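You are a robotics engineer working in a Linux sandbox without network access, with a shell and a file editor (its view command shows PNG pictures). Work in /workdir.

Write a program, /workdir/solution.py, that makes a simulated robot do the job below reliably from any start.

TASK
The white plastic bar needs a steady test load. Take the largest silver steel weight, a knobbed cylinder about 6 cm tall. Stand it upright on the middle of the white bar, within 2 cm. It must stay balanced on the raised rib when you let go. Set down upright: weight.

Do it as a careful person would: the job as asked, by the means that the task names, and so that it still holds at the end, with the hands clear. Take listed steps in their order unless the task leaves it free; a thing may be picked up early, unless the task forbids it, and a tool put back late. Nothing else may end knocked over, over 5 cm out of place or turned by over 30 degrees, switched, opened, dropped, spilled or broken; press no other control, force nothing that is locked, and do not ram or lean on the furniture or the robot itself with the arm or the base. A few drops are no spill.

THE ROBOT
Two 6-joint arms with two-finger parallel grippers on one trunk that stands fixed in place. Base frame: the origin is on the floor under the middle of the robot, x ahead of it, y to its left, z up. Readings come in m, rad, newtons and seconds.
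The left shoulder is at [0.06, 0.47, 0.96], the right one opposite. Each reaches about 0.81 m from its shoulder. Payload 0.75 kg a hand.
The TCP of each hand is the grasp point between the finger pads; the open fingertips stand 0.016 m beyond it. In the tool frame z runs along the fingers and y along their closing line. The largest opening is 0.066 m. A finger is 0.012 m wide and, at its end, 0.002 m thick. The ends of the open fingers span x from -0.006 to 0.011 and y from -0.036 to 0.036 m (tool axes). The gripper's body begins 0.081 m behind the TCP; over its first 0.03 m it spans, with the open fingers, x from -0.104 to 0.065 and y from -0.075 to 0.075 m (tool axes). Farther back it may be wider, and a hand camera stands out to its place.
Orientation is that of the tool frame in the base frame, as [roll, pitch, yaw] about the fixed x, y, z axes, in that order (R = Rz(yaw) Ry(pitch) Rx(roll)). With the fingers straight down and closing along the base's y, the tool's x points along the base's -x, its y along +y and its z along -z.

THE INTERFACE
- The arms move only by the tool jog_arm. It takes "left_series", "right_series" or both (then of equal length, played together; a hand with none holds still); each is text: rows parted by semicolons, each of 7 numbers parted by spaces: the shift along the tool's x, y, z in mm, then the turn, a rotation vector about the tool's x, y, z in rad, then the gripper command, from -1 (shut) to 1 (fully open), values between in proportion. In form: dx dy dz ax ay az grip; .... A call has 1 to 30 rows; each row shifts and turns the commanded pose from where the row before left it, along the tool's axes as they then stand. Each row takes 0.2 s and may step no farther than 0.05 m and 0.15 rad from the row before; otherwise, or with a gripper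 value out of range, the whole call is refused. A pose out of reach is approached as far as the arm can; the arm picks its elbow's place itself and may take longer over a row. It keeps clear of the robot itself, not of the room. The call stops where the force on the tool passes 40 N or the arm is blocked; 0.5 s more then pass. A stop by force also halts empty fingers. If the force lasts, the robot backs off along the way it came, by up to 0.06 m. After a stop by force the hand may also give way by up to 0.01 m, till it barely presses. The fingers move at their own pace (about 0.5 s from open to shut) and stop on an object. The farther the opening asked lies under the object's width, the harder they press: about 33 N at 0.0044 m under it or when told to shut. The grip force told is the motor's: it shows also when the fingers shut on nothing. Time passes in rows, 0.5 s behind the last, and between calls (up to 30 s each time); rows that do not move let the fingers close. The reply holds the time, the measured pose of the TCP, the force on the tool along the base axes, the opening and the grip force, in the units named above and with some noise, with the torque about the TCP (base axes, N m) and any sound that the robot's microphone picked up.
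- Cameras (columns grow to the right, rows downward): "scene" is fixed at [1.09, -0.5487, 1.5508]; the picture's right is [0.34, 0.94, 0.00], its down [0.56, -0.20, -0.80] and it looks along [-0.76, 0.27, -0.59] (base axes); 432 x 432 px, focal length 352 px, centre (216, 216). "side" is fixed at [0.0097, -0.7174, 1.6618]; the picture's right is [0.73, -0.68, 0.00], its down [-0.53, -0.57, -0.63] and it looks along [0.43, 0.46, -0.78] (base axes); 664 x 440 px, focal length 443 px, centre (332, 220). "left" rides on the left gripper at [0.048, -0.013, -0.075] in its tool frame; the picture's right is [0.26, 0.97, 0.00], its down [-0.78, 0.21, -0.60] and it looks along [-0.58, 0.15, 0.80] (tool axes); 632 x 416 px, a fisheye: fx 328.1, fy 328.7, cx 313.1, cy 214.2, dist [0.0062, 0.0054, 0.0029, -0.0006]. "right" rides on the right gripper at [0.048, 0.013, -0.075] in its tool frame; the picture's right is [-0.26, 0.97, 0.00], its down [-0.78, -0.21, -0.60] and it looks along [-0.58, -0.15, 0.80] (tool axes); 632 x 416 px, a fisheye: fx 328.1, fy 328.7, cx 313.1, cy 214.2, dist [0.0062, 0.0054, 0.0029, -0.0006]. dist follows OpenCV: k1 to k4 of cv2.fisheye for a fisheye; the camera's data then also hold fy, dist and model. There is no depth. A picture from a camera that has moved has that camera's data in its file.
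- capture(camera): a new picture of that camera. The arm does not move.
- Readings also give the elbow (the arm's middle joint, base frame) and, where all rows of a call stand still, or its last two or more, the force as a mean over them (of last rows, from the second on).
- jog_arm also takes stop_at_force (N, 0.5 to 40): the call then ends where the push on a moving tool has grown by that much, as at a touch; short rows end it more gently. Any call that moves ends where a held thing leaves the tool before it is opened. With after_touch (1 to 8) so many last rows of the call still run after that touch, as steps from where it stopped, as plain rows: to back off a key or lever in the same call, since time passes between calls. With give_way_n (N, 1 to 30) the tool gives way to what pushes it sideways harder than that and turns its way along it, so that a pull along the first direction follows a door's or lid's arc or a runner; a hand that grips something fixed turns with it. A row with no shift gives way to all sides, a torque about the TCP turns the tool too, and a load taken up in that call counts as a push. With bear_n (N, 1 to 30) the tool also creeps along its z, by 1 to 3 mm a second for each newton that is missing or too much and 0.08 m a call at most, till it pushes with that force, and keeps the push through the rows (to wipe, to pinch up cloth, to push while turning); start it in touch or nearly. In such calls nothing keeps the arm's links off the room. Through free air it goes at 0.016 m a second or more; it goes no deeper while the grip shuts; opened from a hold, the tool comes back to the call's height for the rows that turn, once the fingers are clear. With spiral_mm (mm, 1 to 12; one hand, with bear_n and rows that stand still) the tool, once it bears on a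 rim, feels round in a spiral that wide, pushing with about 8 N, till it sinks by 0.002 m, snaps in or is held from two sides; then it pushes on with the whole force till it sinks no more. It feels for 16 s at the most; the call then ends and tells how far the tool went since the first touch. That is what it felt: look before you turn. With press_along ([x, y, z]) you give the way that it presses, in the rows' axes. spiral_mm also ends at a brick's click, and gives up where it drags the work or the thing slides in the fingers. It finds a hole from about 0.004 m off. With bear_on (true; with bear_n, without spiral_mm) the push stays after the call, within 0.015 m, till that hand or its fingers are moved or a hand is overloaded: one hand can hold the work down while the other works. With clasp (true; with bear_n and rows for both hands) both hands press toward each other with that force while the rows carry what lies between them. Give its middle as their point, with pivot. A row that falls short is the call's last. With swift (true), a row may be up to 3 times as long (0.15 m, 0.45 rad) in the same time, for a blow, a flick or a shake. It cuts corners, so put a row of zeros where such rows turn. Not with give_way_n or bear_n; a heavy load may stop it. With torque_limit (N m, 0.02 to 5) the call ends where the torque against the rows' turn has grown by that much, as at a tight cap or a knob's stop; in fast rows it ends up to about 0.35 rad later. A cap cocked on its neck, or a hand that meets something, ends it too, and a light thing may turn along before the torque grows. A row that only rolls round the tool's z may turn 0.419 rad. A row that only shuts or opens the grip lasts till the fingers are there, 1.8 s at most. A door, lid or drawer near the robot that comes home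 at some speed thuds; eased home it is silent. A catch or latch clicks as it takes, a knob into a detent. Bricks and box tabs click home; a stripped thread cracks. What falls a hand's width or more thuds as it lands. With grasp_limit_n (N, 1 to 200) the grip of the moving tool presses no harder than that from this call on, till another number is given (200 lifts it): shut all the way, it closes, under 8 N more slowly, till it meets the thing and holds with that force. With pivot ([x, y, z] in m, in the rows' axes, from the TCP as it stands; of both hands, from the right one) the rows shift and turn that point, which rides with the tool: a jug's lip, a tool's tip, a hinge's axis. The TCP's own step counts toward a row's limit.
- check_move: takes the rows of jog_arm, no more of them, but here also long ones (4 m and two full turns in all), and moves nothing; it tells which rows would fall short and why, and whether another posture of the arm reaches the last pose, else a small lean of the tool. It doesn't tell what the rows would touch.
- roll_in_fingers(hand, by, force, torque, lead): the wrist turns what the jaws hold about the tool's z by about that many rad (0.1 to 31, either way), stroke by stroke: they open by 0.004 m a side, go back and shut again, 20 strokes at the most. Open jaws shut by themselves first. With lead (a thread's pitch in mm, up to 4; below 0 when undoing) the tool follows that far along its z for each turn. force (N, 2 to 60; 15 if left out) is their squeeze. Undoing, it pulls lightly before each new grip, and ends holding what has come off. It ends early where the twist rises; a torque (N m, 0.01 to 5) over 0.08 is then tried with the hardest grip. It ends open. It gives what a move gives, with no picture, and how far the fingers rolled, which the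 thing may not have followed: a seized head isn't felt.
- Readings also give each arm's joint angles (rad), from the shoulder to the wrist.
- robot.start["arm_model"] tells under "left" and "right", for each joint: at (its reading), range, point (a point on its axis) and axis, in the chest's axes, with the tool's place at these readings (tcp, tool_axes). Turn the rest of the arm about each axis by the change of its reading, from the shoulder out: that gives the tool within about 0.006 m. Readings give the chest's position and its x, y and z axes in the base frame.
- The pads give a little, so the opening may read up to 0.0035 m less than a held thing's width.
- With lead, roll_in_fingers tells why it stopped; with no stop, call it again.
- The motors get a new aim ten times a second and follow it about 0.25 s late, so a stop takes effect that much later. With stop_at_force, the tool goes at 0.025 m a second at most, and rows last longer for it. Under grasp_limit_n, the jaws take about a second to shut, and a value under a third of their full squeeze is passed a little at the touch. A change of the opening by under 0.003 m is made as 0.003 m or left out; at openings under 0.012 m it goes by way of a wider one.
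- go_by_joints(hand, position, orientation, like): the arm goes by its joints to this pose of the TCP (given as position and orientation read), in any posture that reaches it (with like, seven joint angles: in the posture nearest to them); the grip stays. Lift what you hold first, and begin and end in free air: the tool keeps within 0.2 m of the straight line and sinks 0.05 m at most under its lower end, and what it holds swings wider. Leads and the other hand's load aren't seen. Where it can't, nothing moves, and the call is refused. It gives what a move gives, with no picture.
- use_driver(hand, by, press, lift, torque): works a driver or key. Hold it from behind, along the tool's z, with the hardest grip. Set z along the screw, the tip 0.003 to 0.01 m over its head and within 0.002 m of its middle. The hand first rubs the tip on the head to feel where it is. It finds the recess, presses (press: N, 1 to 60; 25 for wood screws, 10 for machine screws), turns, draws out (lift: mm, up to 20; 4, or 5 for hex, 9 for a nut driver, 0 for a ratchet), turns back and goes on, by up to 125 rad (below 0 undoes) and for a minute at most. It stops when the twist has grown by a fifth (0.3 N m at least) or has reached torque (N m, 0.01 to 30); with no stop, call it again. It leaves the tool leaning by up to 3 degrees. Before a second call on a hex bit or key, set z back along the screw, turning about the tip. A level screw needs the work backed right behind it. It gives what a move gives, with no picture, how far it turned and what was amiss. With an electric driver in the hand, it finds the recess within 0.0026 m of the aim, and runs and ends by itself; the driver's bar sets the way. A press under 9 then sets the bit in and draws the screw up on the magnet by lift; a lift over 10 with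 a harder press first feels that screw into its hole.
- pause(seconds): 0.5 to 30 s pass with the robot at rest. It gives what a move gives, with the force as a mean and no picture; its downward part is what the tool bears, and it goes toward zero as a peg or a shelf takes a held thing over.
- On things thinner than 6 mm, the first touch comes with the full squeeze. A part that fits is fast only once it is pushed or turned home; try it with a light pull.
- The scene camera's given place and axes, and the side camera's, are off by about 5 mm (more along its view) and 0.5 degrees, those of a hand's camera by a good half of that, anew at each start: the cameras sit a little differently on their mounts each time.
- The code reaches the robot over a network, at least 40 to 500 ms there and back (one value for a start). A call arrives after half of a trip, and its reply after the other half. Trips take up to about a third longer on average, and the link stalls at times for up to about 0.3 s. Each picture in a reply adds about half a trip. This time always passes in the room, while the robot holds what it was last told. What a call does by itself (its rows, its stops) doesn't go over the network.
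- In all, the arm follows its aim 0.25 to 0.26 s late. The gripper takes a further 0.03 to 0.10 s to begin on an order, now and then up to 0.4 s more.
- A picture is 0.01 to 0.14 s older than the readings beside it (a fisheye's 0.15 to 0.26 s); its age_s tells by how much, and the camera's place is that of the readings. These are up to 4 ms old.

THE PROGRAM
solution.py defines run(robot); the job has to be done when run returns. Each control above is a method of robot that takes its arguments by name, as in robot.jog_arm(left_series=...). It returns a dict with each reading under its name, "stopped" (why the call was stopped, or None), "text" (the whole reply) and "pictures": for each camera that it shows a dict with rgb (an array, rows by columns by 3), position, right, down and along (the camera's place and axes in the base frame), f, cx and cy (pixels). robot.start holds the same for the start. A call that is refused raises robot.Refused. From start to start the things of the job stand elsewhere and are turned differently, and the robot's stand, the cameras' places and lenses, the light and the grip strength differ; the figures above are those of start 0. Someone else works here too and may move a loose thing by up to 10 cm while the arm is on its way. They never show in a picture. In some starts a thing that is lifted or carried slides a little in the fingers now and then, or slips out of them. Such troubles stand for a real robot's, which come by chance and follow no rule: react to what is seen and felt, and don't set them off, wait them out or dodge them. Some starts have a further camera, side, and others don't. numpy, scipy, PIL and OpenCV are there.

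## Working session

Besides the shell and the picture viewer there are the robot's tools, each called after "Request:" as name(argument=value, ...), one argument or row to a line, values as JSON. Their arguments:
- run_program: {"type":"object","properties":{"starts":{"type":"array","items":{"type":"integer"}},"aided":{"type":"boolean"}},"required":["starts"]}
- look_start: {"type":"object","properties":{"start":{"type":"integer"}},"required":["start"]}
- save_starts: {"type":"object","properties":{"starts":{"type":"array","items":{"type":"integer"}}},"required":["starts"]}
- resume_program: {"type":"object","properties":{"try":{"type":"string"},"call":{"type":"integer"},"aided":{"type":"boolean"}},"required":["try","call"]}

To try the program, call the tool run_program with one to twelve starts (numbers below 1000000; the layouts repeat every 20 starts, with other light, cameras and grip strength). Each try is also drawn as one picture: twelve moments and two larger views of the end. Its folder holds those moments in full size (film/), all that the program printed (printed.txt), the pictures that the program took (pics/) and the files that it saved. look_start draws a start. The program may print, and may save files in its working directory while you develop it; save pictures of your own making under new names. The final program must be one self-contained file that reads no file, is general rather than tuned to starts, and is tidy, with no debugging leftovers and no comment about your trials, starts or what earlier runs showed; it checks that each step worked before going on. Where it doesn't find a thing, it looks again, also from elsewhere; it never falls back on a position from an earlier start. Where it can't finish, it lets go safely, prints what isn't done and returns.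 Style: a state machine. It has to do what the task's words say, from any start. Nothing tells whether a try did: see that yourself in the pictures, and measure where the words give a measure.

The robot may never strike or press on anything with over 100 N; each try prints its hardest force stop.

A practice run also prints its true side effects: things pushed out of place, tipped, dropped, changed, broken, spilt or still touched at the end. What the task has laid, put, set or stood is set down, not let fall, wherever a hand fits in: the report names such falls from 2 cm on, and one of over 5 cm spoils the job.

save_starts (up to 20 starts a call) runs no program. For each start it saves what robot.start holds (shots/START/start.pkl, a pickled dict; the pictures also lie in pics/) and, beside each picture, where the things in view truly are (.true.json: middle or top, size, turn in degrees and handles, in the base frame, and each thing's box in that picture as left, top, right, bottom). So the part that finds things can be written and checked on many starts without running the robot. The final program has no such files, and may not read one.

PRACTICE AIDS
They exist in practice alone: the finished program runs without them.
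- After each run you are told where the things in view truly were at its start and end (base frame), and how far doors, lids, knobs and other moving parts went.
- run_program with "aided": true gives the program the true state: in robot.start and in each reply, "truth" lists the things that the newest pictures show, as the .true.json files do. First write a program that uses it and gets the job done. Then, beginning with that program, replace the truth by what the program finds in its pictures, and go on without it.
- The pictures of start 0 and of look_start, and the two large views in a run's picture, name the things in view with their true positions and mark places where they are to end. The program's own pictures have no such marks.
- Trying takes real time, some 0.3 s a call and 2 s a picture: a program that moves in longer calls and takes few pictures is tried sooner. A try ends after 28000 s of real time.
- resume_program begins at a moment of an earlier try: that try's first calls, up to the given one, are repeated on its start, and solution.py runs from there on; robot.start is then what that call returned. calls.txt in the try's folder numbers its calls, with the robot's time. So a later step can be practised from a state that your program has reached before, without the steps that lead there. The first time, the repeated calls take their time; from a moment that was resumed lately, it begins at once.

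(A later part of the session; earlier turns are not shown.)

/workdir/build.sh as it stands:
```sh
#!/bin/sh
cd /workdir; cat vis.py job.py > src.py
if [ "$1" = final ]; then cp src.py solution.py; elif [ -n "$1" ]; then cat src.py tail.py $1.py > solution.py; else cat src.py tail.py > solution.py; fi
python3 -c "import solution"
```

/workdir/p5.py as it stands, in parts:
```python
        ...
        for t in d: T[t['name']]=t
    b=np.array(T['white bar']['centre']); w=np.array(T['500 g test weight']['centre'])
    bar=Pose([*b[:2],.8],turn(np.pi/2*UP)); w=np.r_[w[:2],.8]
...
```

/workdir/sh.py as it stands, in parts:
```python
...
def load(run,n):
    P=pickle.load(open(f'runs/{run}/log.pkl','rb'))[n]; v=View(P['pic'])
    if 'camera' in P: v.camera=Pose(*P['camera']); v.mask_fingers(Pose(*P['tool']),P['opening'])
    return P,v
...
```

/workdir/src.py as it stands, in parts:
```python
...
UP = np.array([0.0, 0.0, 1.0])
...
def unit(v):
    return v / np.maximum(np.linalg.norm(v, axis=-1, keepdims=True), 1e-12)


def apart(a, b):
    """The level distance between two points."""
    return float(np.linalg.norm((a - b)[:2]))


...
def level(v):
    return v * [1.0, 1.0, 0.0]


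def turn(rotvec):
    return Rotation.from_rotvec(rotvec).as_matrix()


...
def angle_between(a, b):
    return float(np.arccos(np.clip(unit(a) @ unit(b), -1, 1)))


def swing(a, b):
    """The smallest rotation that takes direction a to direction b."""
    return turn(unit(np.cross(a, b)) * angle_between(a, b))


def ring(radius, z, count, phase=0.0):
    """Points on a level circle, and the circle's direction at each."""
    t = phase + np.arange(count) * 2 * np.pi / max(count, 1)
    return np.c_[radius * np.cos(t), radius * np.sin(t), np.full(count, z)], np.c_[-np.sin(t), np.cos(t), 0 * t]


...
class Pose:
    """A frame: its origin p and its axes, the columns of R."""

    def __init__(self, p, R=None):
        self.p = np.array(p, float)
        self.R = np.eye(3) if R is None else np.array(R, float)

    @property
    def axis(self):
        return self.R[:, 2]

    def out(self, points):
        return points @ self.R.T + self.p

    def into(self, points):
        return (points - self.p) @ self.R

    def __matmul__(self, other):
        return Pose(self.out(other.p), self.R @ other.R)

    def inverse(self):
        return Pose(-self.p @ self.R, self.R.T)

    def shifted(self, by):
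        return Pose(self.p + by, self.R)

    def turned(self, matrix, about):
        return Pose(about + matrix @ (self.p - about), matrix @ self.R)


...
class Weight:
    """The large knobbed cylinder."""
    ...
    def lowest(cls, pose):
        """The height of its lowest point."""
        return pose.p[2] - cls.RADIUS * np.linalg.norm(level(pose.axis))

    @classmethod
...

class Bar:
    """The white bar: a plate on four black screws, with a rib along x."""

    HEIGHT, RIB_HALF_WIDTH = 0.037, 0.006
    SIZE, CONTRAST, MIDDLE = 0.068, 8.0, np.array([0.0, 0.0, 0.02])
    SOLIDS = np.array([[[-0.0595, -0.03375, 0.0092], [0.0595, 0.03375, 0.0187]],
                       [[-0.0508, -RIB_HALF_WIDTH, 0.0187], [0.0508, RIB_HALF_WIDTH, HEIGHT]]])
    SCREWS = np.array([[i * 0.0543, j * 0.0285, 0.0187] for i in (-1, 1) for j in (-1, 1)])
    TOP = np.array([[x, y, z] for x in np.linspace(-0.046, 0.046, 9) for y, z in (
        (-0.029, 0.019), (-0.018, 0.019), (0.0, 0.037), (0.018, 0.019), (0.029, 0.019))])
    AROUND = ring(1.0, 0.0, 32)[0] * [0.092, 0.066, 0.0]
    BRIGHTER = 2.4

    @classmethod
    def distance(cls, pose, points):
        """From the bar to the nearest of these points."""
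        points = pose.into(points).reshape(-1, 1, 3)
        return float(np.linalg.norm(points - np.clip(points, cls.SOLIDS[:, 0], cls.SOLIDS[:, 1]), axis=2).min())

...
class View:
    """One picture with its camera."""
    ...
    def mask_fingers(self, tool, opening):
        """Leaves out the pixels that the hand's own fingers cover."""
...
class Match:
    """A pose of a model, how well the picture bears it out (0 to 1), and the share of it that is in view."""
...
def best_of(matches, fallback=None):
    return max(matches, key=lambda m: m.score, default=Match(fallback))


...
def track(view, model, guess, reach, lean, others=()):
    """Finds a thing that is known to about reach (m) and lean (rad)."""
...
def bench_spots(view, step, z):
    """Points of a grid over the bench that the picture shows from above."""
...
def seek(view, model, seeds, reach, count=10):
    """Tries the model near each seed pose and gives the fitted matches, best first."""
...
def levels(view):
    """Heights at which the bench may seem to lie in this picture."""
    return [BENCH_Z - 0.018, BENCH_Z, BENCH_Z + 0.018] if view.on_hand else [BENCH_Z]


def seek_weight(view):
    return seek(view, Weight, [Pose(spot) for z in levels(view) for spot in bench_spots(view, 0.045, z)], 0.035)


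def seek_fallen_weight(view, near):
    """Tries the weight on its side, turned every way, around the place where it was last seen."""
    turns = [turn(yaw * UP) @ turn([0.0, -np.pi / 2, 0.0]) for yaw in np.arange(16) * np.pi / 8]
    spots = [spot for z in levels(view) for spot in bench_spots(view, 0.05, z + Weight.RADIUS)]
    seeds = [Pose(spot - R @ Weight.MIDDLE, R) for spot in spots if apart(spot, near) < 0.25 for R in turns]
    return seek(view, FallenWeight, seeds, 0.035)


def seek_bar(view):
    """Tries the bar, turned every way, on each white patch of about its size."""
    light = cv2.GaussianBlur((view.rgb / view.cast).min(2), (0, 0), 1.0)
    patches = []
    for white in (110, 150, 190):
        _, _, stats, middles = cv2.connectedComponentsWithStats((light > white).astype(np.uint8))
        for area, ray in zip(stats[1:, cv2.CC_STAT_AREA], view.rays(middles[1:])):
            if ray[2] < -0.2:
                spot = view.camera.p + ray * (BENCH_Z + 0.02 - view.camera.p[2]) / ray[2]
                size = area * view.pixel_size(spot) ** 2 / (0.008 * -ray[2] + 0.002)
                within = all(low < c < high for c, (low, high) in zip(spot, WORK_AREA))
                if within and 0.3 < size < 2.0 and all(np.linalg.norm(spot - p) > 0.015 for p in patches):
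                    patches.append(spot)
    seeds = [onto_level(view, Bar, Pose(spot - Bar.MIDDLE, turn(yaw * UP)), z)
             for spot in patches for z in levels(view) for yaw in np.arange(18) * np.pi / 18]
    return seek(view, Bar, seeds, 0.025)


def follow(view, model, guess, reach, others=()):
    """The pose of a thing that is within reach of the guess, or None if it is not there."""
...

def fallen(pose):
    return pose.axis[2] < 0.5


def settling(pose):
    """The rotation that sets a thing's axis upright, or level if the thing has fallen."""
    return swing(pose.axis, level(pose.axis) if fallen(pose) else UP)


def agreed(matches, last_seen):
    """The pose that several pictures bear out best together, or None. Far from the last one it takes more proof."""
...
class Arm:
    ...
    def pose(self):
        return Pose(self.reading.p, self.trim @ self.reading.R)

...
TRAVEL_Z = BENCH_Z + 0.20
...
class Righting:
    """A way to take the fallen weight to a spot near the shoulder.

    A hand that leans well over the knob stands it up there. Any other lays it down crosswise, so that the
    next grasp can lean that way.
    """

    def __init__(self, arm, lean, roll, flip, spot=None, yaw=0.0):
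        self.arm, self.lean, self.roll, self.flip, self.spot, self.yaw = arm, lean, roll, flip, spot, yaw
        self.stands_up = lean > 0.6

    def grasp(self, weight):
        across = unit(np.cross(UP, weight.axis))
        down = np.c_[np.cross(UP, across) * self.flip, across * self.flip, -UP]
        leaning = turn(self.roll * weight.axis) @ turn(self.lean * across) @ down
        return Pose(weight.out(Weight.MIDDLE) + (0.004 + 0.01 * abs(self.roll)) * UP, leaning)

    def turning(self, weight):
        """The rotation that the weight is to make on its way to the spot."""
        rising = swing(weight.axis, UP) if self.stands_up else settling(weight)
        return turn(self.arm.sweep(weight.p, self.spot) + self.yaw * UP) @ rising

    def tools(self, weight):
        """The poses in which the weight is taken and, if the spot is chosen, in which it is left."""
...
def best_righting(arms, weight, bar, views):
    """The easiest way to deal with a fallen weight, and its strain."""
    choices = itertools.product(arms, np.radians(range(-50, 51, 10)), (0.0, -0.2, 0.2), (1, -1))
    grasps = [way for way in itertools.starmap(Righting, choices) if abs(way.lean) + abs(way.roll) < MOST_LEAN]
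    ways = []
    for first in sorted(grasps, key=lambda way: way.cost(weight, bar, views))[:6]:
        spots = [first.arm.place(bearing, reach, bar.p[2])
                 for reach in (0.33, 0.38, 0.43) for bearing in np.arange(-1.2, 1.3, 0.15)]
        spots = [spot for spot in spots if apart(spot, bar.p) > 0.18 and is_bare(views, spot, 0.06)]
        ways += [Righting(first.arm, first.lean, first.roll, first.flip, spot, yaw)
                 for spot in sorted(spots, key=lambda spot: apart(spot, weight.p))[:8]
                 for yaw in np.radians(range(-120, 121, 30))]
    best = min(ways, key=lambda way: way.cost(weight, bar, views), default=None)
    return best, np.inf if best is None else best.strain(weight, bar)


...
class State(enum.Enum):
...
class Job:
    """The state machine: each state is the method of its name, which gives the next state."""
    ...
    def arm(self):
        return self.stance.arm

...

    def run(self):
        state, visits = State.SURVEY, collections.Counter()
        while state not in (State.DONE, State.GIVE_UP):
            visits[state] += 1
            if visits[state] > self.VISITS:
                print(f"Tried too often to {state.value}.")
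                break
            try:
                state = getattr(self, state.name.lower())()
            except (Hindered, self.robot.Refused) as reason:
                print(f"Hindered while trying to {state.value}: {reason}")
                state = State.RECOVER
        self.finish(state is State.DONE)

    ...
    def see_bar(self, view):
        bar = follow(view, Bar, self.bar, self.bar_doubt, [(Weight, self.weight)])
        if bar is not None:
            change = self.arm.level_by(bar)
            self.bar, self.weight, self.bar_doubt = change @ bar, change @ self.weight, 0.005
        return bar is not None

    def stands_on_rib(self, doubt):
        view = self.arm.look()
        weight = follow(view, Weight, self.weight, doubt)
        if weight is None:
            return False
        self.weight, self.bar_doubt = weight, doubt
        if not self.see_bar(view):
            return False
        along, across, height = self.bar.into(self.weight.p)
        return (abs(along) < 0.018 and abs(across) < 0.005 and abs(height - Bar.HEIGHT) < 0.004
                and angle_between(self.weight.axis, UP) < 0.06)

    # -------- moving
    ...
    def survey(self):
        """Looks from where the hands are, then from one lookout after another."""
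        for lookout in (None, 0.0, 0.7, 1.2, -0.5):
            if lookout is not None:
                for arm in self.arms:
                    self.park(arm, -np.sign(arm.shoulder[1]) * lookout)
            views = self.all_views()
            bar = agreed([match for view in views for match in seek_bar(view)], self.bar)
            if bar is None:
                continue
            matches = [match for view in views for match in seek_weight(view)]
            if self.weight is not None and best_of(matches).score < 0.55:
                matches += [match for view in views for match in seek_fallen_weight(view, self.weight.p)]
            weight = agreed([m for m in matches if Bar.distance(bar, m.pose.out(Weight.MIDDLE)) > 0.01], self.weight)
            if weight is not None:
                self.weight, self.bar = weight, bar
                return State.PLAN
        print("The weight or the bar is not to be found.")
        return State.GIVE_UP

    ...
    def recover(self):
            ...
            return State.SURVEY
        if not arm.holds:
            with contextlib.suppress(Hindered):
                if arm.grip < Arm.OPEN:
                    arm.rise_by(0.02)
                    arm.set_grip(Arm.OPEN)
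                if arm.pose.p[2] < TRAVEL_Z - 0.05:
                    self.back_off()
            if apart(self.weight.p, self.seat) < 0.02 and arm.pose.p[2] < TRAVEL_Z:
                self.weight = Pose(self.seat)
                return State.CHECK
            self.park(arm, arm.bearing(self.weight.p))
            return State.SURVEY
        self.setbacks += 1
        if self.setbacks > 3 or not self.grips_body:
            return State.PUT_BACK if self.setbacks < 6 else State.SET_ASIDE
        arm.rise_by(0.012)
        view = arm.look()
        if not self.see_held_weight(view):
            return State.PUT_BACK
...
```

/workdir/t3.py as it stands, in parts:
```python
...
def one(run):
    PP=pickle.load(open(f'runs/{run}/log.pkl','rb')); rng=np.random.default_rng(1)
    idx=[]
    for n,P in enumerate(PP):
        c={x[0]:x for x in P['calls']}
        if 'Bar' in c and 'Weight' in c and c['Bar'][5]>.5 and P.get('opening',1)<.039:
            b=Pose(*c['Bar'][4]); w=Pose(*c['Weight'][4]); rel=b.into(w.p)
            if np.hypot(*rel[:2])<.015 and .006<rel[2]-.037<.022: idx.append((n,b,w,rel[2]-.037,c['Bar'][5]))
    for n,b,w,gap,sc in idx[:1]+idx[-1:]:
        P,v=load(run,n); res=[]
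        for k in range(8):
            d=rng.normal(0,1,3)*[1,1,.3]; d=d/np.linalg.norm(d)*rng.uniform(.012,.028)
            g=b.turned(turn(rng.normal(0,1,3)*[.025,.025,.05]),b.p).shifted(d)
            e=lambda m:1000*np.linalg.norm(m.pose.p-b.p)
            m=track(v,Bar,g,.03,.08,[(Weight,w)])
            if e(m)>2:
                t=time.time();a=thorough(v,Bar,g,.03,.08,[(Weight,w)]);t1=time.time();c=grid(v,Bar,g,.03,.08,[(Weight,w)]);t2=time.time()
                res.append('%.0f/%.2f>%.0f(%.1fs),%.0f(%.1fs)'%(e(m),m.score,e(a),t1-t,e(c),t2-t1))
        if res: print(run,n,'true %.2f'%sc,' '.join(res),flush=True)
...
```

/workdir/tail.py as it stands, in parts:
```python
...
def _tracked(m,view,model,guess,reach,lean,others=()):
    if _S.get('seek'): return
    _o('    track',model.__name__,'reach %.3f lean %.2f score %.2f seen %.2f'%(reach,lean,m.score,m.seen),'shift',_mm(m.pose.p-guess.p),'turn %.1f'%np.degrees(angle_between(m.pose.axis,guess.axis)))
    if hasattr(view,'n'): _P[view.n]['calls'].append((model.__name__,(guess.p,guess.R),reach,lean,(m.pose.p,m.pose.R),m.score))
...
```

```bash
cd /workdir && export OMP_NUM_THREADS=1 && python3 - <<'E'
s=open('vis.py').read()
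s=s.replace('''        return pose.p[2] - cls.RADIUS * np.linalg.norm(level(pose.axis))
''','''        return pose.p[2] + cls.HEIGHT * min(pose.axis[2], 0.0) - cls.RADIUS * np.linalg.norm(level(pose.axis))
''')
s=s.replace('''class Bar:
    """The white bar''','''class UpturnedWeight(Weight):
    """The weight on its knob."""

    TOP, AROUND = Weight.TOP - Weight.HEIGHT * UP, Weight.AROUND + Weight.HEIGHT * UP


class Bar:
    """The white bar''')
s=s.replace('''    """Tries the weight on its side, turned every way, around the place where it was last seen."""
    turns = [turn(yaw * UP) @ turn([0.0, -np.pi / 2, 0.0]) for yaw in np.arange(16) * np.pi / 8]
    spots = [spot for z in levels(view) for spot in bench_spots(view, 0.05, z + Weight.RADIUS)]
    seeds = [Pose(spot - R @ Weight.MIDDLE, R) for spot in spots if apart(spot, near) < 0.25 for R in turns]
    return seek(view, FallenWeight, seeds, 0.035)
''','''    """Tries the weight on its side, turned every way, and on its knob, around the place where it was last seen."""
    turns = [turn(yaw * UP) @ turn([0.0, -np.pi / 2, 0.0]) for yaw in np.arange(16) * np.pi / 8]
    spots = [spot for z in levels(view) for spot in bench_spots(view, 0.05, z) if apart(spot, near) < 0.25]
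    lying = [Pose(spot + Weight.RADIUS * UP - R @ Weight.MIDDLE, R) for spot in spots for R in turns]
    upturned = [Pose(spot + Weight.HEIGHT * UP, turn([np.pi, 0.0, 0.0])) for spot in spots]
    return seek(view, FallenWeight, lying, 0.035) + seek(view, UpturnedWeight, upturned, 0.035)


def seek_weight_on(view, bar):
    """Tries the weight on the rib and on the plate beside it, of a bar that was found in this picture."""
    seeds = [bar @ Pose([x, y, z]) for x in np.linspace(-0.048, 0.048, 7) for y, z in Bar.LEDGES]
    return best_of(track(view, Weight, seed, 0.007, 0.02, [(Bar, bar)]) for seed in seeds)
''')
s=s.replace('''    SCREWS = np.array''','''    LEDGES = ((-0.027, 0.0187), (0.0, HEIGHT), (0.027, 0.0187))     # y and z of where the weight can stand
    SCREWS = np.array''')
open('vis.py','w').write(s)
E
./build.sh && cat > q3.py <<'E'
import pickle,sys,time,numpy as np
from src import *
def test(run,ids):
    P=pickle.load(open(f'runs/{run}/log.pkl','rb'))
    views=[]
    for i in ids:
        p=P[i]; v=View(p['pic'])
        if 'camera' in p: v.camera=Pose(*p['camera']); v.mask_fingers(Pose(*p['tool']),p['opening'])
        views.append(v)
    tr={t['name']:t for p in (P[i] for i in ids) for t in (p['truth'] or [])}
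    bars=[(v,m) for v in views for m in seek_bar(v)]
    bar=agreed([m for _,m in bars],None)
    print(run,ids,'true',tr.get('500 g test weight',{}).get('centre'),'bar',bar.p.round(3))
    t=time.time()
    for v,m in bars:
        if apart(m.pose.p,bar.p)<0.03 and m.score>0.45:
            w=seek_weight_on(v,m.pose); print('   on',views.index(v),'bar %.2f'%m.score,'%.2f seen %.2f'%(w.score,w.seen),(m.pose.into(w.pose.p)*1000).round())
    print('   t',round(time.time()-t,1))
    if 'up' in sys.argv:
      for v in views:
        spots=[spot for z in levels(v) for spot in bench_spots(v,0.05,z) if apart(spot,bar.p)<.25]
        r=seek(v,UpturnedWeight,[Pose(spot + Weight.HEIGHT * UP, turn([np.pi, 0.0, 0.0])) for spot in spots],0.035)
        print('   up',[(round(m.score,2),m.pose.p.round(3).tolist()) for m in r[:2]])
test('026_start1',[36,37,38,39]); test('026_start5',[44,45,46,47]); test('026_start5',[48,49,50,51]); test('026_start3',[30,31,32,33]); test('026_start0',[0,1,2,3]); test('026_start6',[0,1,2,3])
E
python3 q3.py up
```

```text
026_start1 [36, 37, 38, 39] true [0.425, 0.042, 0.849] bar [0.455 0.075 0.802]
   on 0 bar 0.78 0.67 seen 1.00 [-36.  25.  19.]
   on 1 bar 0.65 0.69 seen 1.00 [-37.  25.  20.]
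   on 2 bar 0.62 0.59 seen 1.00 [-39.  22.  14.]
   t 7.3
   up [(0.4, [0.416, 0.024, 0.86]), (0.38, [0.467, 0.117, 0.863])]
   up [(0.39, [0.427, 0.04, 0.862]), (0.38, [0.477, 0.035, 0.861])]
   up [(0.43, [0.446, 0.035, 0.872]), (0.41, [0.454, 0.117, 0.858])]
   up [(0.36, [0.526, -0.123, 0.881]), (0.3, [0.578, -0.042, 0.861])]
026_start5 [44, 45, 46, 47] true [0.42, 0.021, 0.849] bar [0.45  0.034 0.798]
   on 0 bar 0.79 0.62 seen 1.00 [-9. 30. 17.]
   on 1 bar 0.68 0.67 seen 1.00 [-22.  28.   7.]
   on 2 bar 0.52 0.55 seen 1.00 [-16.  21.   9.]
   t 7.3
   up [(0.28, [0.409, 0.023, 0.862]), (0.22, [0.463, 0.077, 0.862])]
   up [(0.46, [0.434, 0.075, 0.863]), (0.33, [0.65, -0.007, 0.864])]
   up [(0.41, [0.451, 0.056, 0.835]), (0.37, [0.431, 0.088, 0.873])]
   up [(0.41, [0.412, -0.068, 0.867]), (0.3, [0.434, -0.085, 0.838])]
026_start5 [48, 49, 50, 51] true [0.42, 0.021, 0.849] bar [0.45  0.033 0.797]
   on 0 bar 0.79 0.62 seen 1.00 [-9. 29. 18.]
   on 2 bar 0.70 0.44 seen 0.22 [25. 18. 38.]
   on 3 bar 0.64 0.42 seen 0.19 [-12.  30.  22.]
   t 4.8
   up [(0.3, [0.409, 0.023, 0.862]), (0.24, [0.521, -0.122, 0.862])]
   up [(0.4, [0.438, 0.043, 0.864]), (0.35, [0.44, 0.005, 0.863])]
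   up [(0.43, [0.433, 0.087, 0.864]), (0.38, [0.438, 0.065, 0.843])]
   up [(0.38, [0.419, -0.043, 0.844]), (0.0, [0.408, -0.076, 0.882])]
026_start3 [30, 31, 32, 33] true [0.35, 0.068, 0.831] bar [0.451 0.082 0.803]
   on 0 bar 0.80 0.35 seen 1.00 [-29.  37.  30.]
   on 1 bar 0.75 0.34 seen 1.00 [ 46. -19.  24.]
   on 2 bar 0.78 0.33 seen 1.00 [-59. -43.  48.]
   t 7.9
   up [(0.75, [0.335, 0.071, 0.862]), (0.31, [0.463, 0.106, 0.861])]
   up [(0.65, [0.349, 0.066, 0.863]), (0.43, [0.652, 0.088, 0.862])]
   up [(0.67, [0.362, 0.084, 0.858]), (0.41, [0.506, -0.159, 0.879])]
   up [(0.12, [0.485, -0.092, 0.893]), (0.11, [0.491, -0.073, 0.874])]
026_start0 [0, 1, 2, 3] true [0.53, -0.12, 0.831] bar [0.549 0.077 0.801]
   on 0 bar 0.64 0.38 seen 1.00 [-30. -25.  22.]
   on 1 bar 0.68 0.38 seen 1.00 [-21.  19.  20.]
   on 2 bar 0.80 0.33 seen 1.00 [41. 27. 14.]
   t 6.7
   up [(0.45, [0.54, -0.127, 0.862]), (0.31, [0.562, 0.027, 0.864])]
   up [(0.44, [0.524, -0.129, 0.862]), (0.38, [0.627, 0.265, 0.862])]
   up [(0.38, [0.536, 0.121, 0.874]), (0.23, [0.757, 0.123, 0.857])]
   up []
026_start6 [0, 1, 2, 3] true [0.43, -0.12, 0.831] bar [0.45  0.08  0.804]
   on 0 bar 0.88 0.39 seen 1.00 [-47.  -3.  40.]
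   on 1 bar 0.78 0.39 seen 1.00 [-12. -14.  36.]
   on 2 bar 0.81 0.37 seen 0.16 [-41.  22.  23.]
   on 3 bar 0.51 0.29 seen 1.00 [ 0. 37.  9.]
   t 9.4
   up [(0.47, [0.533, 0.288, 0.862]), (0.46, [0.432, -0.12, 0.862])]
   up [(0.45, [0.428, -0.121, 0.861]), (0.29, [0.251, 0.032, 0.861])]
   up [(0.56, [0.444, -0.159, 0.837]), (0.5, [0.426, -0.13, 0.856])]
   up [(0.52, [0.44, -0.12, 0.846]), (0.25, [0.677, -0.05, 0.861])]
```

```bash
cd /workdir && export OMP_NUM_THREADS=1 && python3 - <<'E'
s=open('vis.py').read()
old=s[s.index('def seek_weight_on'):s.index('def seek_bar')]
s=s.replace(old,'')
open('vis.py','w').write(s)
s=open('job.py').read()
def rep(a,b):
    global s
    assert s.count(a)==1,(s.count(a),a)
    s=s.replace(a,b)
rep('''def fallen(pose):
''','''def seek_weight_on(view, bar):
    """Tries the weight on the rib and on the plate beside it, measured from the bar as this picture shows it."""
    shown = follow(view, Bar, bar, 0.02)
    if shown is None:
        return []
    seeds = [shown @ Pose([x, y, z]) for x in np.linspace(-0.048, 0.048, 7) for y, z in Bar.LEDGES]
    best = best_of(track(view, Weight, seed, 0.007, 0.02, [(Bar, shown)]) for seed in seeds)
    return [Match(bar @ shown.inverse() @ best.pose, best.score)] if best.seen > 0.5 else []


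def fallen(pose):
''')
rep('''    """The rotation that sets a thing's axis upright, or level if the thing has fallen."""
    return swing(pose.axis, level(pose.axis) if fallen(pose) else UP)
''','''    """The rotation that sets a thing's axis plumb, or level if the thing lies on its side."""
    return swing(pose.axis, level(pose.axis) if abs(pose.axis[2]) < 0.5 else pose.axis * UP)
''')
rep('''    next grasp can lean that way.
    """

    def __init__(self, arm, lean, roll, flip, spot=None, yaw=0.0):
        self.arm, self.lean, self.roll, self.flip, self.spot, self.yaw = arm, lean, roll, flip, spot, yaw
        self.stands_up = lean > 0.6

    def grasp(self, weight):
        across = unit(np.cross(UP, weight.axis))
        down = np.c_[np.cross(UP, across) * self.flip, across * self.flip, -UP]
        leaning = turn(self.roll * weight.axis) @ turn(self.lean * across) @ down
''','''    next grasp can lean that way. A weight that stands on its knob is first laid down, the knob toward heading.
    """

    def __init__(self, arm, lean, roll, flip, heading=None, spot=None, yaw=0.0):
        self.arm, self.lean, self.roll, self.flip, self.heading = arm, lean, roll, flip, heading
        self.spot, self.yaw = spot, yaw
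        self.stands_up = lean > 0.6 and heading is None

    def knobward(self, weight):
        return unit(level(weight.axis)) if self.heading is None else self.heading

    def grasp(self, weight):
        along = self.knobward(weight)
        across = np.cross(UP, along)
        down = np.c_[-along * self.flip, across * self.flip, -UP]
        leaning = turn(self.roll * along) @ turn(self.lean * across) @ down
''')
rep('''        rising = swing(weight.axis, UP) if self.stands_up else settling(weight)
''','''        rising = swing(weight.axis, UP if self.stands_up else self.knobward(weight))
''')
rep('''    choices = itertools.product(arms, np.radians(range(-50, 51, 10)), (0.0, -0.2, 0.2), (1, -1))
''','''    if weight.axis[2] < -0.5:
        choices = itertools.product(arms, np.radians([40, 50]), [0.0], (1, -1), ring(1.0, 0.0, 12)[0])
    else:
        choices = itertools.product(arms, np.radians(range(-50, 51, 10)), (0.0, -0.2, 0.2), (1, -1))
''')
rep('first.roll, first.flip, spot, yaw)','first.roll, first.flip, first.heading, spot, yaw)')
rep('''    def run(self):
        state, visits''','''    @property
    def seated(self):
        along, across, height = self.bar.into(self.weight.p)
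        return (abs(along) < 0.018 and abs(across) < 0.005 and abs(height - Bar.HEIGHT) < 0.004
                and angle_between(self.weight.axis, UP) < 0.06)

    def run(self):
        state, visits''')
rep('''        if not self.see_bar(view):
            return False
        along, across, height = self.bar.into(self.weight.p)
        return (abs(along) < 0.018 and abs(across) < 0.005 and abs(height - Bar.HEIGHT) < 0.004
                and angle_between(self.weight.axis, UP) < 0.06)
''','''        return self.see_bar(view) and self.seated
''')
rep('''            if self.weight is not None and best_of(matches).score < 0.55:
                matches += [match for view in views for match in seek_fallen_weight(view, self.weight.p)]
''','''            if self.weight is not None and sum(match.score > 0.55 for match in matches) < 2:
                for view in views:
                    matches += seek_fallen_weight(view, self.weight.p) + seek_weight_on(view, bar)
''')
rep('''                self.weight, self.bar = weight, bar
                return State.PLAN
''','''                self.weight, self.bar = weight, bar
                return State.DONE if self.seated else State.PLAN
''')
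rep('''            if apart(self.weight.p, self.seat) < 0.02 and arm.pose.p[2] < TRAVEL_Z:
                self.weight = Pose(self.seat)
                return State.CHECK
''','')
open('job.py','w').write(s)
E
cat > res.py <<'E'


# ==== practice: resume after a loss
_init=Job.__init__
def _resumed(j,robot):
    _init(j,robot); j.weight=Pose([0.42,0.03,0.8]); j.fixed_cameras=['scene','side']
Job.__init__=_resumed
E
./build.sh res; cat > q4.py <<'E'
import pickle,sys,time,numpy as np
from src import *
def test(run,ids):
    P=pickle.load(open(f'runs/{run}/log.pkl','rb'))
    views=[]
    for i in ids:
        p=P[i]; v=View(p['pic'])
        if 'camera' in p: v.camera=Pose(*p['camera']); v.mask_fingers(Pose(*p['tool']),p['opening'])
        views.append(v)
    tr={t['name']:t for p in (P[i] for i in ids) for t in (p['truth'] or [])}
    bar=agreed([m for v in views for m in seek_bar(v)],None)
    last=Pose(bar.p+[-.05,-.1,0])
    M=[m for v in views for m in seek_weight(v)]
    for v in views: M+=seek_fallen_weight(v,last.p)+seek_weight_on(v,bar)
    w=agreed([m for m in M if Bar.distance(bar, m.pose.out(Weight.MIDDLE)) > 0.01],last)
    t=tr.get('500 g test weight',{})
    print(run,ids,'true',t.get('centre'),t.get('tilt'),'found',None if w is None else (w.out(Weight.MIDDLE).round(3),w.axis.round(2)))
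test('026_start1',[36,37,38,39]); test('026_start5',[44,45,46,47]); test('026_start5',[48,49,50,51]); test('026_start3',[30,31,32,33]); test('026_start0',[0,1,2,3]); test('026_start6',[0,1,2,3])
E
python3 q4.py; sed -n 88,93p runs/026_start1/calls.txt; sed -n 70,75p runs/026_start3/calls.txt; sed -n 108,113p runs/026_start5/calls.txt
```

```text
026_start1 [36, 37, 38, 39] true [0.425, 0.042, 0.849] 0 found (array([0.428, 0.037, 0.845]), array([-0., -0.,  1.]))
026_start5 [44, 45, 46, 47] true [0.42, 0.021, 0.849] 0 found (array([0.422, 0.018, 0.84 ]), array([-0., -0.,  1.]))
026_start5 [48, 49, 50, 51] true [0.42, 0.021, 0.849] 0 found (array([0.42 , 0.024, 0.843]), array([0., 0., 1.]))
026_start3 [30, 31, 32, 33] true [0.35, 0.068, 0.831] 180 found (array([0.342, 0.069, 0.832]), array([ 0.,  0., -1.]))
026_start0 [0, 1, 2, 3] true [0.53, -0.12, 0.831] 0 found (array([ 0.528, -0.123,  0.831]), array([ 0., -0.,  1.]))
026_start6 [0, 1, 2, 3] true [0.43, -0.12, 0.831] 0 found (array([ 0.429, -0.119,  0.831]), array([0., 0., 1.]))
88 158.6 s jog_arm
89 160.1 s jog_arm
90 162.2 s jog_arm
91 165.3 s jog_arm
92 165.3 s capture
93 165.5 s capture
70 114.4 s jog_arm
71 115.8 s jog_arm
72 118.4 s jog_arm
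73 122.2 s jog_arm
74 122.3 s capture
75 122.5 s capture
108 179.8 s jog_arm
109 181.3 s jog_arm
110 183.6 s jog_arm
111 186.9 s jog_arm
112 187.1 s capture
113 187.4 s capture
```

Request:
resume_program(
  try="026_start3",
  call=73,
  aided=true,
)

```text
start 3: the program ran to its end; ended at 715 s after 298 calls; force stops 2, the hardest at 48 N; side effects: none; picture: runs/027_start3/film.png
truly, at the start (base frame, m): 500 g test weight middle [0.43, -0.12, 0.831], turned -90.0 degrees; white bar middle [0.45, 0.08, 0.818], turned -90.0 degrees; meter switch middle [0.563, -0.267, 0.857], turned to 60.0 degrees (shut 0.0, open 60.0); log button middle [0.537, -0.335, 0.852], slid to -0.0 (shut 0.0, open 0.004); tare button middle [0.575, -0.313, 0.852], slid to -0.0 (shut 0.0, open 0.004); clear button middle [0.575, -0.357, 0.852], slid to -0.0 (shut 0.0, open 0.004); unit dial middle [0.563, -0.403, 0.857], turned to -40.0 degrees (shut -40.0, open 40.0); rubber tip middle [0.695, -0.175, 0.937], turned -90.0 degrees; touch probe middle [0.695, -0.175, 0.872], turned -90.0 degrees; probe stand middle [0.695, -0.175, 0.827], turned -90.0 degrees; turntable middle [0.704, 0.0, 0.909], turned to 90.0 degrees (shut 0.0, open 90.0); plus jog button middle [0.542, 0.273, 0.856], slid to -0.0 (shut 0.0, open 0.004); force plate middle [0.722, 0.0, 0.937], slid to -0.0 (shut 0.0, open 0.0); 20 g test weight middle [0.54, -0.513, 0.819], turned -90.0 degrees; stop knob middle [0.593, 0.249, 0.879], slid to 0.0 (shut 0.0, open 0.008); minus jog button middle [0.542, 0.313, 0.856], slid to -0.0 (shut 0.0, open 0.004)
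truly, at the end (base frame, m): 500 g test weight middle [0.453, 0.08, 0.868], turned 44.0 degrees; white bar middle [0.454, 0.08, 0.818], turned -89.0 degrees; unit dial middle [0.563, -0.403, 0.857], turned to -40.0 degrees (shut -40.0, open 40.0); 20 g test weight middle [0.54, -0.513, 0.819], turned -90.0 degrees; log button middle [0.537, -0.335, 0.852], slid to -0.0 (shut 0.0, open 0.004); 50 g test weight middle [0.54, -0.541, 0.822], turned -90.0 degrees; 100 g test weight middle [0.54, -0.575, 0.826], turned -90.0 degrees; clear button middle [0.575, -0.357, 0.852], slid to -0.0 (shut 0.0, open 0.004); 200 g test weight middle [0.54, -0.615, 0.831], turned -90.0 degrees; weight block middle [0.54, -0.569, 0.808], turned -90.0 degrees; plus jog button middle [0.542, 0.273, 0.856], slid to -0.0 (shut 0.0, open 0.004); tare button middle [0.575, -0.313, 0.852], slid to -0.0 (shut 0.0, open 0.004); meter switch middle [0.563, -0.267, 0.857], turned to 60.0 degrees (shut 0.0, open 60.0); stop knob middle [0.593, 0.249, 0.879], slid to 0.0 (shut 0.0, open 0.008); angle dial middle [0.631, 0.307, 0.861], turned to 120.0 degrees (shut -120.0, open 120.0); test log card middle [0.645, -0.6, 0.8], turned -86.0 degrees
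truly, parts that move: meter switch turns from 0 (shut) to 60 (open) degrees: 60 at the start, 60 to 60 on the way, 60 at the end; log button slides from 0 (shut) to 4 (open) mm: -0 at the start, -0 to -0 on the way, -0 at the end; tare button slides from 0 (shut) to 4 (open) mm: -0 at the start, -0 to -0 on the way, -0 at the end; clear button slides from 0 (shut) to 4 (open) mm: -0 at the start, -0 to -0 on the way, -0 at the end; unit dial turns from -40 (shut) to 40 (open) degrees: -40 at the start, -40 to -40 on the way, -40 at the end; turntable turns from 0 (shut) to 90 (open) degrees: 90 at the start, 90 to 90 on the way, 90 at the end; plus jog button slides from 0 (shut) to 4 (open) mm: -0 at the start, -0 to -0 on the way, -0 at the end; force plate slides from 0 (shut) to 0 (open) mm: -0 at the start, -0 to -0 on the way, -0 at the end
Hindered while trying to set the weight down on the bench: stopped in row 3 (left hand): the force on the tool passed its limit at 40 N (the readings are from after the stop); the commanded pose is now the measured one
Hindered while trying to set the weight down on the bench: stopped in row 1 (left hand): the force on the tool passed its limit at 48 N (the readings are from after the stop); the commanded pose is now the measured one
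The weight stands on the middle of the rib.
survey plan(l lean40) approach grasp recover survey plan(l lean40) approach recover survey plan(l lean40) approach grasp recover survey plan(l lean40) approach grasp recover survey plan(l lean50) approach grasp turn_up set_aside recover turn_up set_aside recover survey plan(l lean40) approach grasp turn_up set_aside plan(l35/-12) approach grasp carry align lower release check
```

Request:
resume_program(
  try="026_start1",
  call=91,
  aided=true,
)

```text
start 1: the program ran to its end; ended at 271 s after 64 calls; force stops 0; side effects: none; picture: runs/028_start1/film.png
truly, at the start (base frame, m): 500 g test weight middle [0.43, -0.12, 0.831], turned -90.0 degrees; white bar middle [0.45, 0.08, 0.818], turned -90.0 degrees; plus jog button middle [0.542, 0.273, 0.856], slid to -0.0 (shut 0.0, open 0.004); stop knob middle [0.593, 0.249, 0.879], slid to 0.0 (shut 0.0, open 0.008); minus jog button middle [0.542, 0.313, 0.856], slid to -0.0 (shut 0.0, open 0.004); meter switch middle [0.563, -0.267, 0.857], turned to 60.0 degrees (shut 0.0, open 60.0); sweep button middle [0.542, 0.357, 0.856], slid to -0.0 (shut 0.0, open 0.004); log button middle [0.537, -0.335, 0.852], slid to -0.0 (shut 0.0, open 0.004); tare button middle [0.575, -0.313, 0.852], slid to -0.0 (shut 0.0, open 0.004); angle dial middle [0.631, 0.307, 0.861], turned to 120.0 degrees (shut -120.0, open 120.0); home button middle [0.542, 0.397, 0.856], slid to -0.0 (shut 0.0, open 0.004); turntable middle [0.704, 0.0, 0.909], turned to 90.0 degrees (shut 0.0, open 90.0); clear button middle [0.575, -0.357, 0.852], slid to -0.0 (shut 0.0, open 0.004); speed dial middle [0.589, 0.373, 0.861], turned to 40.0 degrees (shut -40.0, open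 40.0); rubber tip middle [0.695, -0.175, 0.937], turned -90.0 degrees; force plate middle [0.722, 0.0, 0.937], slid to -0.0 (shut 0.0, open 0.0)
truly, at the end (base frame, m): 500 g test weight middle [0.448, 0.077, 0.868], turned -36.0 degrees; white bar middle [0.449, 0.078, 0.818], turned -89.0 degrees; go button middle [0.542, 0.437, 0.856], slid to -0.0 (shut 0.0, open 0.004); home button middle [0.542, 0.397, 0.856], slid to -0.0 (shut 0.0, open 0.004); sweep button middle [0.542, 0.357, 0.856], slid to -0.0 (shut 0.0, open 0.004); drive switch middle [0.589, 0.433, 0.861], turned to 60.0 degrees (shut 0.0, open 60.0); unit dial middle [0.563, -0.403, 0.857], turned to -40.0 degrees (shut -40.0, open 40.0); minus jog button middle [0.542, 0.313, 0.856], slid to -0.0 (shut 0.0, open 0.004); log button middle [0.537, -0.335, 0.852], slid to -0.0 (shut 0.0, open 0.004); speed dial middle [0.589, 0.373, 0.861], turned to 40.0 degrees (shut -40.0, open 40.0); 20 g test weight middle [0.54, -0.513, 0.819], turned -90.0 degrees; 50 g test weight middle [0.54, -0.541, 0.822], turned -90.0 degrees; 100 g test weight middle [0.54, -0.575, 0.826], turned -90.0 degrees; clear button middle [0.575, -0.357, 0.852], slid to -0.0 (shut 0.0, open 0.004); thin bar middle [0.55, 0.585, 0.818], turned -87.0 degrees; plus jog button middle [0.542, 0.273, 0.856], slid to -0.0 (shut 0.0, open 0.004)
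truly, parts that move: plus jog button slides from 0 (shut) to 4 (open) mm: -0 at the start, -0 to -0 on the way, -0 at the end; stop knob slides from 0 (shut) to 8 (open) mm: 0 at the start, 0 to 0 on the way, 0 at the end; minus jog button slides from 0 (shut) to 4 (open) mm: -0 at the start, -0 to -0 on the way, -0 at the end; meter switch turns from 0 (shut) to 60 (open) degrees: 60 at the start, 60 to 60 on the way, 60 at the end; sweep button slides from 0 (shut) to 4 (open) mm: -0 at the start, -0 to -0 on the way, -0 at the end; log button slides from 0 (shut) to 4 (open) mm: -0 at the start, -0 to -0 on the way, -0 at the end; tare button slides from 0 (shut) to 4 (open) mm: -0 at the start, -0 to -0 on the way, -0 at the end; angle dial turns from -120 (shut) to 120 (open) degrees: 120 at the start, 120 to 120 on the way, 120 at the end
The weight stands on the middle of the rib.
survey plan(l45/35) approach grasp carry align recover carry align lower release check
```

Request:
resume_program(
  try="026_start5",
  call=111,
  aided=true,
)

```text
start 5: the program ran to its end; ended at 291 s after 52 calls; force stops 0; side effects: none; picture: runs/029_start5/film.png
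truly, at the start (base frame, m): 500 g test weight middle [0.43, -0.17, 0.831], turned -90.0 degrees; white bar middle [0.45, 0.03, 0.818], turned -90.0 degrees; meter switch middle [0.563, -0.317, 0.857], turned to 60.0 degrees (shut 0.0, open 60.0); log button middle [0.537, -0.385, 0.852], slid to -0.0 (shut 0.0, open 0.004); tare button middle [0.575, -0.363, 0.852], slid to -0.0 (shut 0.0, open 0.004); clear button middle [0.575, -0.407, 0.852], slid to -0.0 (shut 0.0, open 0.004); unit dial middle [0.563, -0.453, 0.857], turned to -40.0 degrees (shut -40.0, open 40.0); rubber tip middle [0.695, -0.225, 0.937], turned -90.0 degrees; plus jog button middle [0.542, 0.223, 0.856], slid to -0.0 (shut 0.0, open 0.004); minus jog button middle [0.542, 0.263, 0.856], slid to -0.0 (shut 0.0, open 0.004); stop knob middle [0.593, 0.199, 0.879], slid to 0.0 (shut 0.0, open 0.008); touch probe middle [0.695, -0.225, 0.872], turned -90.0 degrees; sweep button middle [0.542, 0.307, 0.856], slid to -0.0 (shut 0.0, open 0.004); home button middle [0.542, 0.347, 0.856], slid to -0.0 (shut 0.0, open 0.004); probe stand middle [0.695, -0.225, 0.827], turned -90.0 degrees; 20 g test weight middle [0.54, -0.563, 0.819], turned -90.0 degrees
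truly, at the end (base frame, m): 500 g test weight middle [0.447, 0.031, 0.868], turned -53.0 degrees; white bar middle [0.449, 0.03, 0.818], turned -90.0 degrees; go button middle [0.542, 0.387, 0.856], slid to -0.0 (shut 0.0, open 0.004); log button middle [0.537, -0.385, 0.852], slid to -0.0 (shut 0.0, open 0.004); unit dial middle [0.563, -0.453, 0.857], turned to -40.0 degrees (shut -40.0, open 40.0); home button middle [0.542, 0.347, 0.856], slid to -0.0 (shut 0.0, open 0.004); clear button middle [0.575, -0.407, 0.852], slid to -0.0 (shut 0.0, open 0.004); drive switch middle [0.589, 0.383, 0.861], turned to 60.0 degrees (shut 0.0, open 60.0); sweep button middle [0.542, 0.307, 0.856], slid to -0.0 (shut 0.0, open 0.004); thin bar middle [0.55, 0.535, 0.818], turned -87.0 degrees; tare button middle [0.575, -0.363, 0.852], slid to -0.0 (shut 0.0, open 0.004); 20 g test weight middle [0.54, -0.563, 0.819], turned -90.0 degrees; meter switch middle [0.563, -0.317, 0.857], turned to 60.0 degrees (shut 0.0, open 60.0); speed dial middle [0.589, 0.323, 0.861], turned to 40.0 degrees (shut -40.0, open 40.0); 50 g test weight middle [0.54, -0.591, 0.822], turned -90.0 degrees; minus jog button middle [0.542, 0.263, 0.856], slid to -0.0 (shut 0.0, open 0.004)
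truly, parts that move: meter switch turns from 0 (shut) to 60 (open) degrees: 60 at the start, 60 to 60 on the way, 60 at the end; log button slides from 0 (shut) to 4 (open) mm: -0 at the start, -0 to -0 on the way, -0 at the end; tare button slides from 0 (shut) to 4 (open) mm: -0 at the start, -0 to -0 on the way, -0 at the end; clear button slides from 0 (shut) to 4 (open) mm: -0 at the start, -0 to -0 on the way, -0 at the end; unit dial turns from -40 (shut) to 40 (open) degrees: -40 at the start, -40 to -40 on the way, -40 at the end; plus jog button slides from 0 (shut) to 4 (open) mm: -0 at the start, -0 to -0 on the way, -0 at the end; minus jog button slides from 0 (shut) to 4 (open) mm: -0 at the start, -0 to -0 on the way, -0 at the end; stop knob slides from 0 (shut) to 8 (open) mm: 0 at the start, 0 to 0 on the way, 0 at the end
The weight stands on the middle of the rib.
survey plan(l45/35) approach grasp carry align lower release check
```

```bash
cd /workdir && python3 lg.py 027_start3 | grep -v 'seek\|^[0-9]*  | p' | cut -c1-200 > v/l27.txt; head -20 v/l27.txt; echo ...; grep -n 'STATE\|grip 0.0 ' v/l27.txt | cut -d: -f2- | sed -n 5,34p; echo; awk '/TURN_UP/{f=1} f' v/l27.txt | head -36
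```

```text
20 STATE survey -> State.PLAN
25 STATE plan -> State.APPROACH left lean 40 roll 0.0 flip 1 yaw -30 spot [0.332 0.284 0.804]
26 grip 0.066 -> 0.0655 0.1
27 l [0.343,0.156,1.008] miss[1,-3,8] lead[-0,4,-14] rot[-3,-1,-1] F[4,-2,7]
28 l [0.344,0.155,0.907] miss[2,-5,1] lead[-3,9,-15] rot[-0,-0,0] F[4,-1,7] | p8c13 T[-104,-12,-37]180° W.70~6 W.70~16 W.70~16 W.70~10 W.70~16
29 l [0.335,0.103,0.886] miss[-4,4,-3] lead[2,5,-12] rot[1,1,0] F[-10,10,2] | p9c15 T[-104,-12,-37]180° W.80~5
30 l [0.343,0.098,0.888] miss[-1,-2,-0] lead[3,8,-11] rot[0,-0,-0] F[-13,9,-0] | p10c17 T[-104,-12,-37]180° W.81~1
31 l [0.344,0.086,0.862] miss[-0,2,-0] lead[3,5,-11] rot[0,0,-0] F[-9,10,4] | p11c19 T[-104,-12,-37]180° W.80~1
32 l [0.346,0.073,0.846] miss[1,-1,1] lead[2,6,-12] rot[-0,0,0] F[-9,11,4] | p12c21 T[-104,-12,-37]180° W.86~0
33 l [0.345,0.065,0.833] miss[1,0,0] lead[1,6,-13] rot[-0,0,-0] F[-10,11,5] | p13c23 T[-104,-12,-37]180° W.77~1
34 STATE approach -> State.GRASP
35 grip 0.0 -> 0.0374 19.7 | p14c25 T[-101,-12,-37]180° W.27~1 W.56~4 h[-8,-2,1]
36 grip 0.066 -> 0.0659 0.0
37 STATE grasp -> State.RECOVER
38 l [0.342,0.068,0.839] miss[-3,5,-19] lead[4,3,6] rot[2,1,0] F[-2,2,-10]
39 l [0.344,0.063,0.861] miss[2,-5,3] lead[2,8,2] rot[-1,-0,-0] F[9,-11,-7]
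40 l [0.349,0.113,0.895] miss[2,-1,4] lead[-1,8,-1] rot[-0,-0,-0] F[12,-12,-6]
41 l [0.345,0.119,0.977] miss[-4,6,-7] lead[3,3,6] rot[0,1,0] F[-1,-0,-10]
42 l [0.239,0.224,1.089] miss[5,-2,9] lead[-2,4,-3] rot[-2,0,-0] F[9,-12,8]
43 STATE recover -> State.SURVEY
...
37 STATE grasp -> State.RECOVER
43 STATE recover -> State.SURVEY
64 STATE survey -> State.PLAN
69 STATE plan -> State.APPROACH left lean 40 roll 0.0 flip 1 yaw -30 spot [0.332 0.284 0.803]
78 STATE approach -> State.RECOVER
84 STATE recover -> State.SURVEY
105 STATE survey -> State.PLAN
110 STATE plan -> State.APPROACH left lean 40 roll 0.0 flip 1 yaw -30 spot [0.332 0.284 0.803]
119 STATE approach -> State.GRASP
120 grip 0.0 -> 0.0374 20.1 | p43c86 T[-98,-13,-37]180° W.25~3 W.27~13 W.28~12 W.51~7 h[6,2,9]
122 STATE grasp -> State.RECOVER
128 STATE recover -> State.SURVEY
149 STATE survey -> State.PLAN
154 STATE plan -> State.APPROACH left lean 40 roll 0.0 flip 1 yaw -30 spot [0.332 0.284 0.803]
164 STATE approach -> State.GRASP
165 grip 0.0 -> 0.0363 20.0 | p59c120 T[-94,-13,-37]180° W.22~2 W.28~14 W.34~4 W.24~4
167 STATE grasp -> State.RECOVER
173 STATE recover -> State.SURVEY
194 STATE survey -> State.PLAN
199 STATE plan -> State.APPROACH left lean 50 roll 0.0 flip -1 yaw -30 spot [0.357 0.327 0.803]
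208 STATE approach -> State.GRASP
209 grip 0.0 -> 0.0374 19.8 | p74c151 T[-95,-13,-37]180° W.72~2 h[8,-1,5]
210 STATE grasp -> State.TURN_UP
213 STATE turn_up -> State.SET_ASIDE
227 STATE set_aside -> None
229 STATE recover -> State.TURN_UP
232 STATE turn_up -> State.SET_ASIDE
243 STATE set_aside -> None
252 STATE recover -> State.SURVEY
273 STATE survey -> State.PLAN

210 STATE grasp -> State.TURN_UP
211 l [0.348,0.064,0.883] miss[-1,2,-4] lead[4,2,16] rot[1,0,-0] F[-2,1,-17] | p75c153 T[-96,-13,14]180° W.77~0 h[8,-1,5]
212 l [0.364,0.32,0.904] miss[7,-6,21] lead[-4,10,-6] rot[-4,-1,-2] F[2,-1,-0] | p76c155 T[-98,245,27]97° W.73~0 h[8,-1,4]
213 STATE turn_up -> State.SET_ASIDE
214 l [0.361,0.325,0.89] miss[-3,4,-2] lead[-1,6,-3] rot[1,1,0] F[-11,12,-4]
215 l [0.364,0.322,0.879] miss[3,-3,2] lead[-4,9,-5] rot[-0,-0,0] F[4,-4,1]
216 l [0.364,0.321,0.869] miss[-0,-1,2] lead[-4,10,-7] rot[-0,-0,0] F[4,-2,2]
217 l [0.363,0.32,0.856] miss[-1,-0,-1] lead[-3,10,-6] rot[0,0,0] F[2,-1,1]
218 l [0.363,0.32,0.844] miss[0,-1,0] lead[-3,11,-6] rot[-0,0,-0] F[3,-3,1]
219 l [0.364,0.319,0.833] miss[1,-0,0] lead[-4,11,-6] rot[-0,0,-0] F[3,-2,2]
220 l [0.364,0.319,0.828] miss[-0,-0,4] lead[-4,12,-10] rot[0,-0,0] F[-0,-1,8]
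221 l [0.365,0.319,0.826] miss[1,0,5] lead[-5,11,-15] rot[0,-1,-0] F[-5,1,15]
222 l [0.365,0.32,0.823] miss[0,0,2] lead[-6,11,-18] rot[0,-0,-0] F[-10,6,22]
223 l [0.365,0.32,0.82] miss[-0,0,1] lead[-5,11,-19] rot[0,-0,0] F[-17,13,23]
224 l [0.365,0.32,0.82] miss[0,0,4] lead[-5,11,-23] rot[-0,-0,0] F[-11,3,31]
225 !! stopped in row 3 (left hand): the force on the tool passed its limit at 40 N (the readings are from after the stop); the commanded pose is now the measured one
226 l [0.365,0.319,0.82] miss[-0,-0,4] lead[0,0,0] rot[0,-0,0] F[0,-1,1]
227 STATE set_aside -> None
228 l [0.365,0.318,0.835] miss[-0,-1,-1] lead[4,-2,13] rot[-0,-0,0] F[4,-2,-15] | p77c169 T[-98,243,-34]91° W.76~5 h[12,-1,-1]
229 STATE recover -> State.TURN_UP
230 l [0.364,0.319,0.886] miss[-0,0,-0] lead[4,-3,14] rot[-0,0,-0] F[-0,2,-16] | p78c171 T[-98,244,16]90° W.75~0 h[12,-1,-1]
231 l [0.36,0.323,0.888] miss[3,-4,5] lead[1,1,10] rot[-0,-0,0] F[15,-13,-10] | p79c173 T[-102,248,18]90° W.75~0 h[12,-1,-1]
232 STATE turn_up -> State.SET_ASIDE
233 l [0.362,0.323,0.88] miss[1,-0,4] lead[-1,2,-2] rot[-0,-1,-0] F[1,-1,1]
234 l [0.361,0.324,0.869] miss[-0,1,1] lead[-1,1,-3] rot[-0,-0,-0] F[2,-2,2]
235 l [0.361,0.323,0.858] miss[0,-0,0] lead[-1,2,-4] rot[-0,0,-0] F[2,-3,2]
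236 l [0.36,0.323,0.845] miss[-1,0,-1] lead[-0,2,-3] rot[0,0,0] F[0,-1,1]
237 l [0.361,0.323,0.833] miss[1,-1,0] lead[-1,2,-3] rot[-0,-0,0] F[3,-3,1]
238 l [0.362,0.322,0.821] miss[0,-0,-0] lead[-1,2,-3] rot[-0,-0,0] F[3,-3,1]
239 l [0.362,0.322,0.82] miss[0,0,5] lead[-1,2,-8] rot[0,-0,0] F[-5,3,14]
240 l [0.362,0.322,0.82] miss[0,0,5] lead[-1,2,-13] rot[0,-1,-0] F[-5,-0,21]
241 !! stopped in row 1 (left hand): the force on the tool passed its limit at 48 N (the readings are from after the stop); the commanded pose is now the measured one
242 grip 0.066 -> 0.0566 0.0
243 STATE set_aside -> None
244 l [0.351,0.324,0.836] miss[-2,3,-9] lead[2,-3,9] rot[1,1,-0] F[2,-1,-10]
245 l [0.352,0.323,0.845] miss[1,-1,0] lead[1,-2,9] rot[0,0,0] F[3,-2,-9]
```

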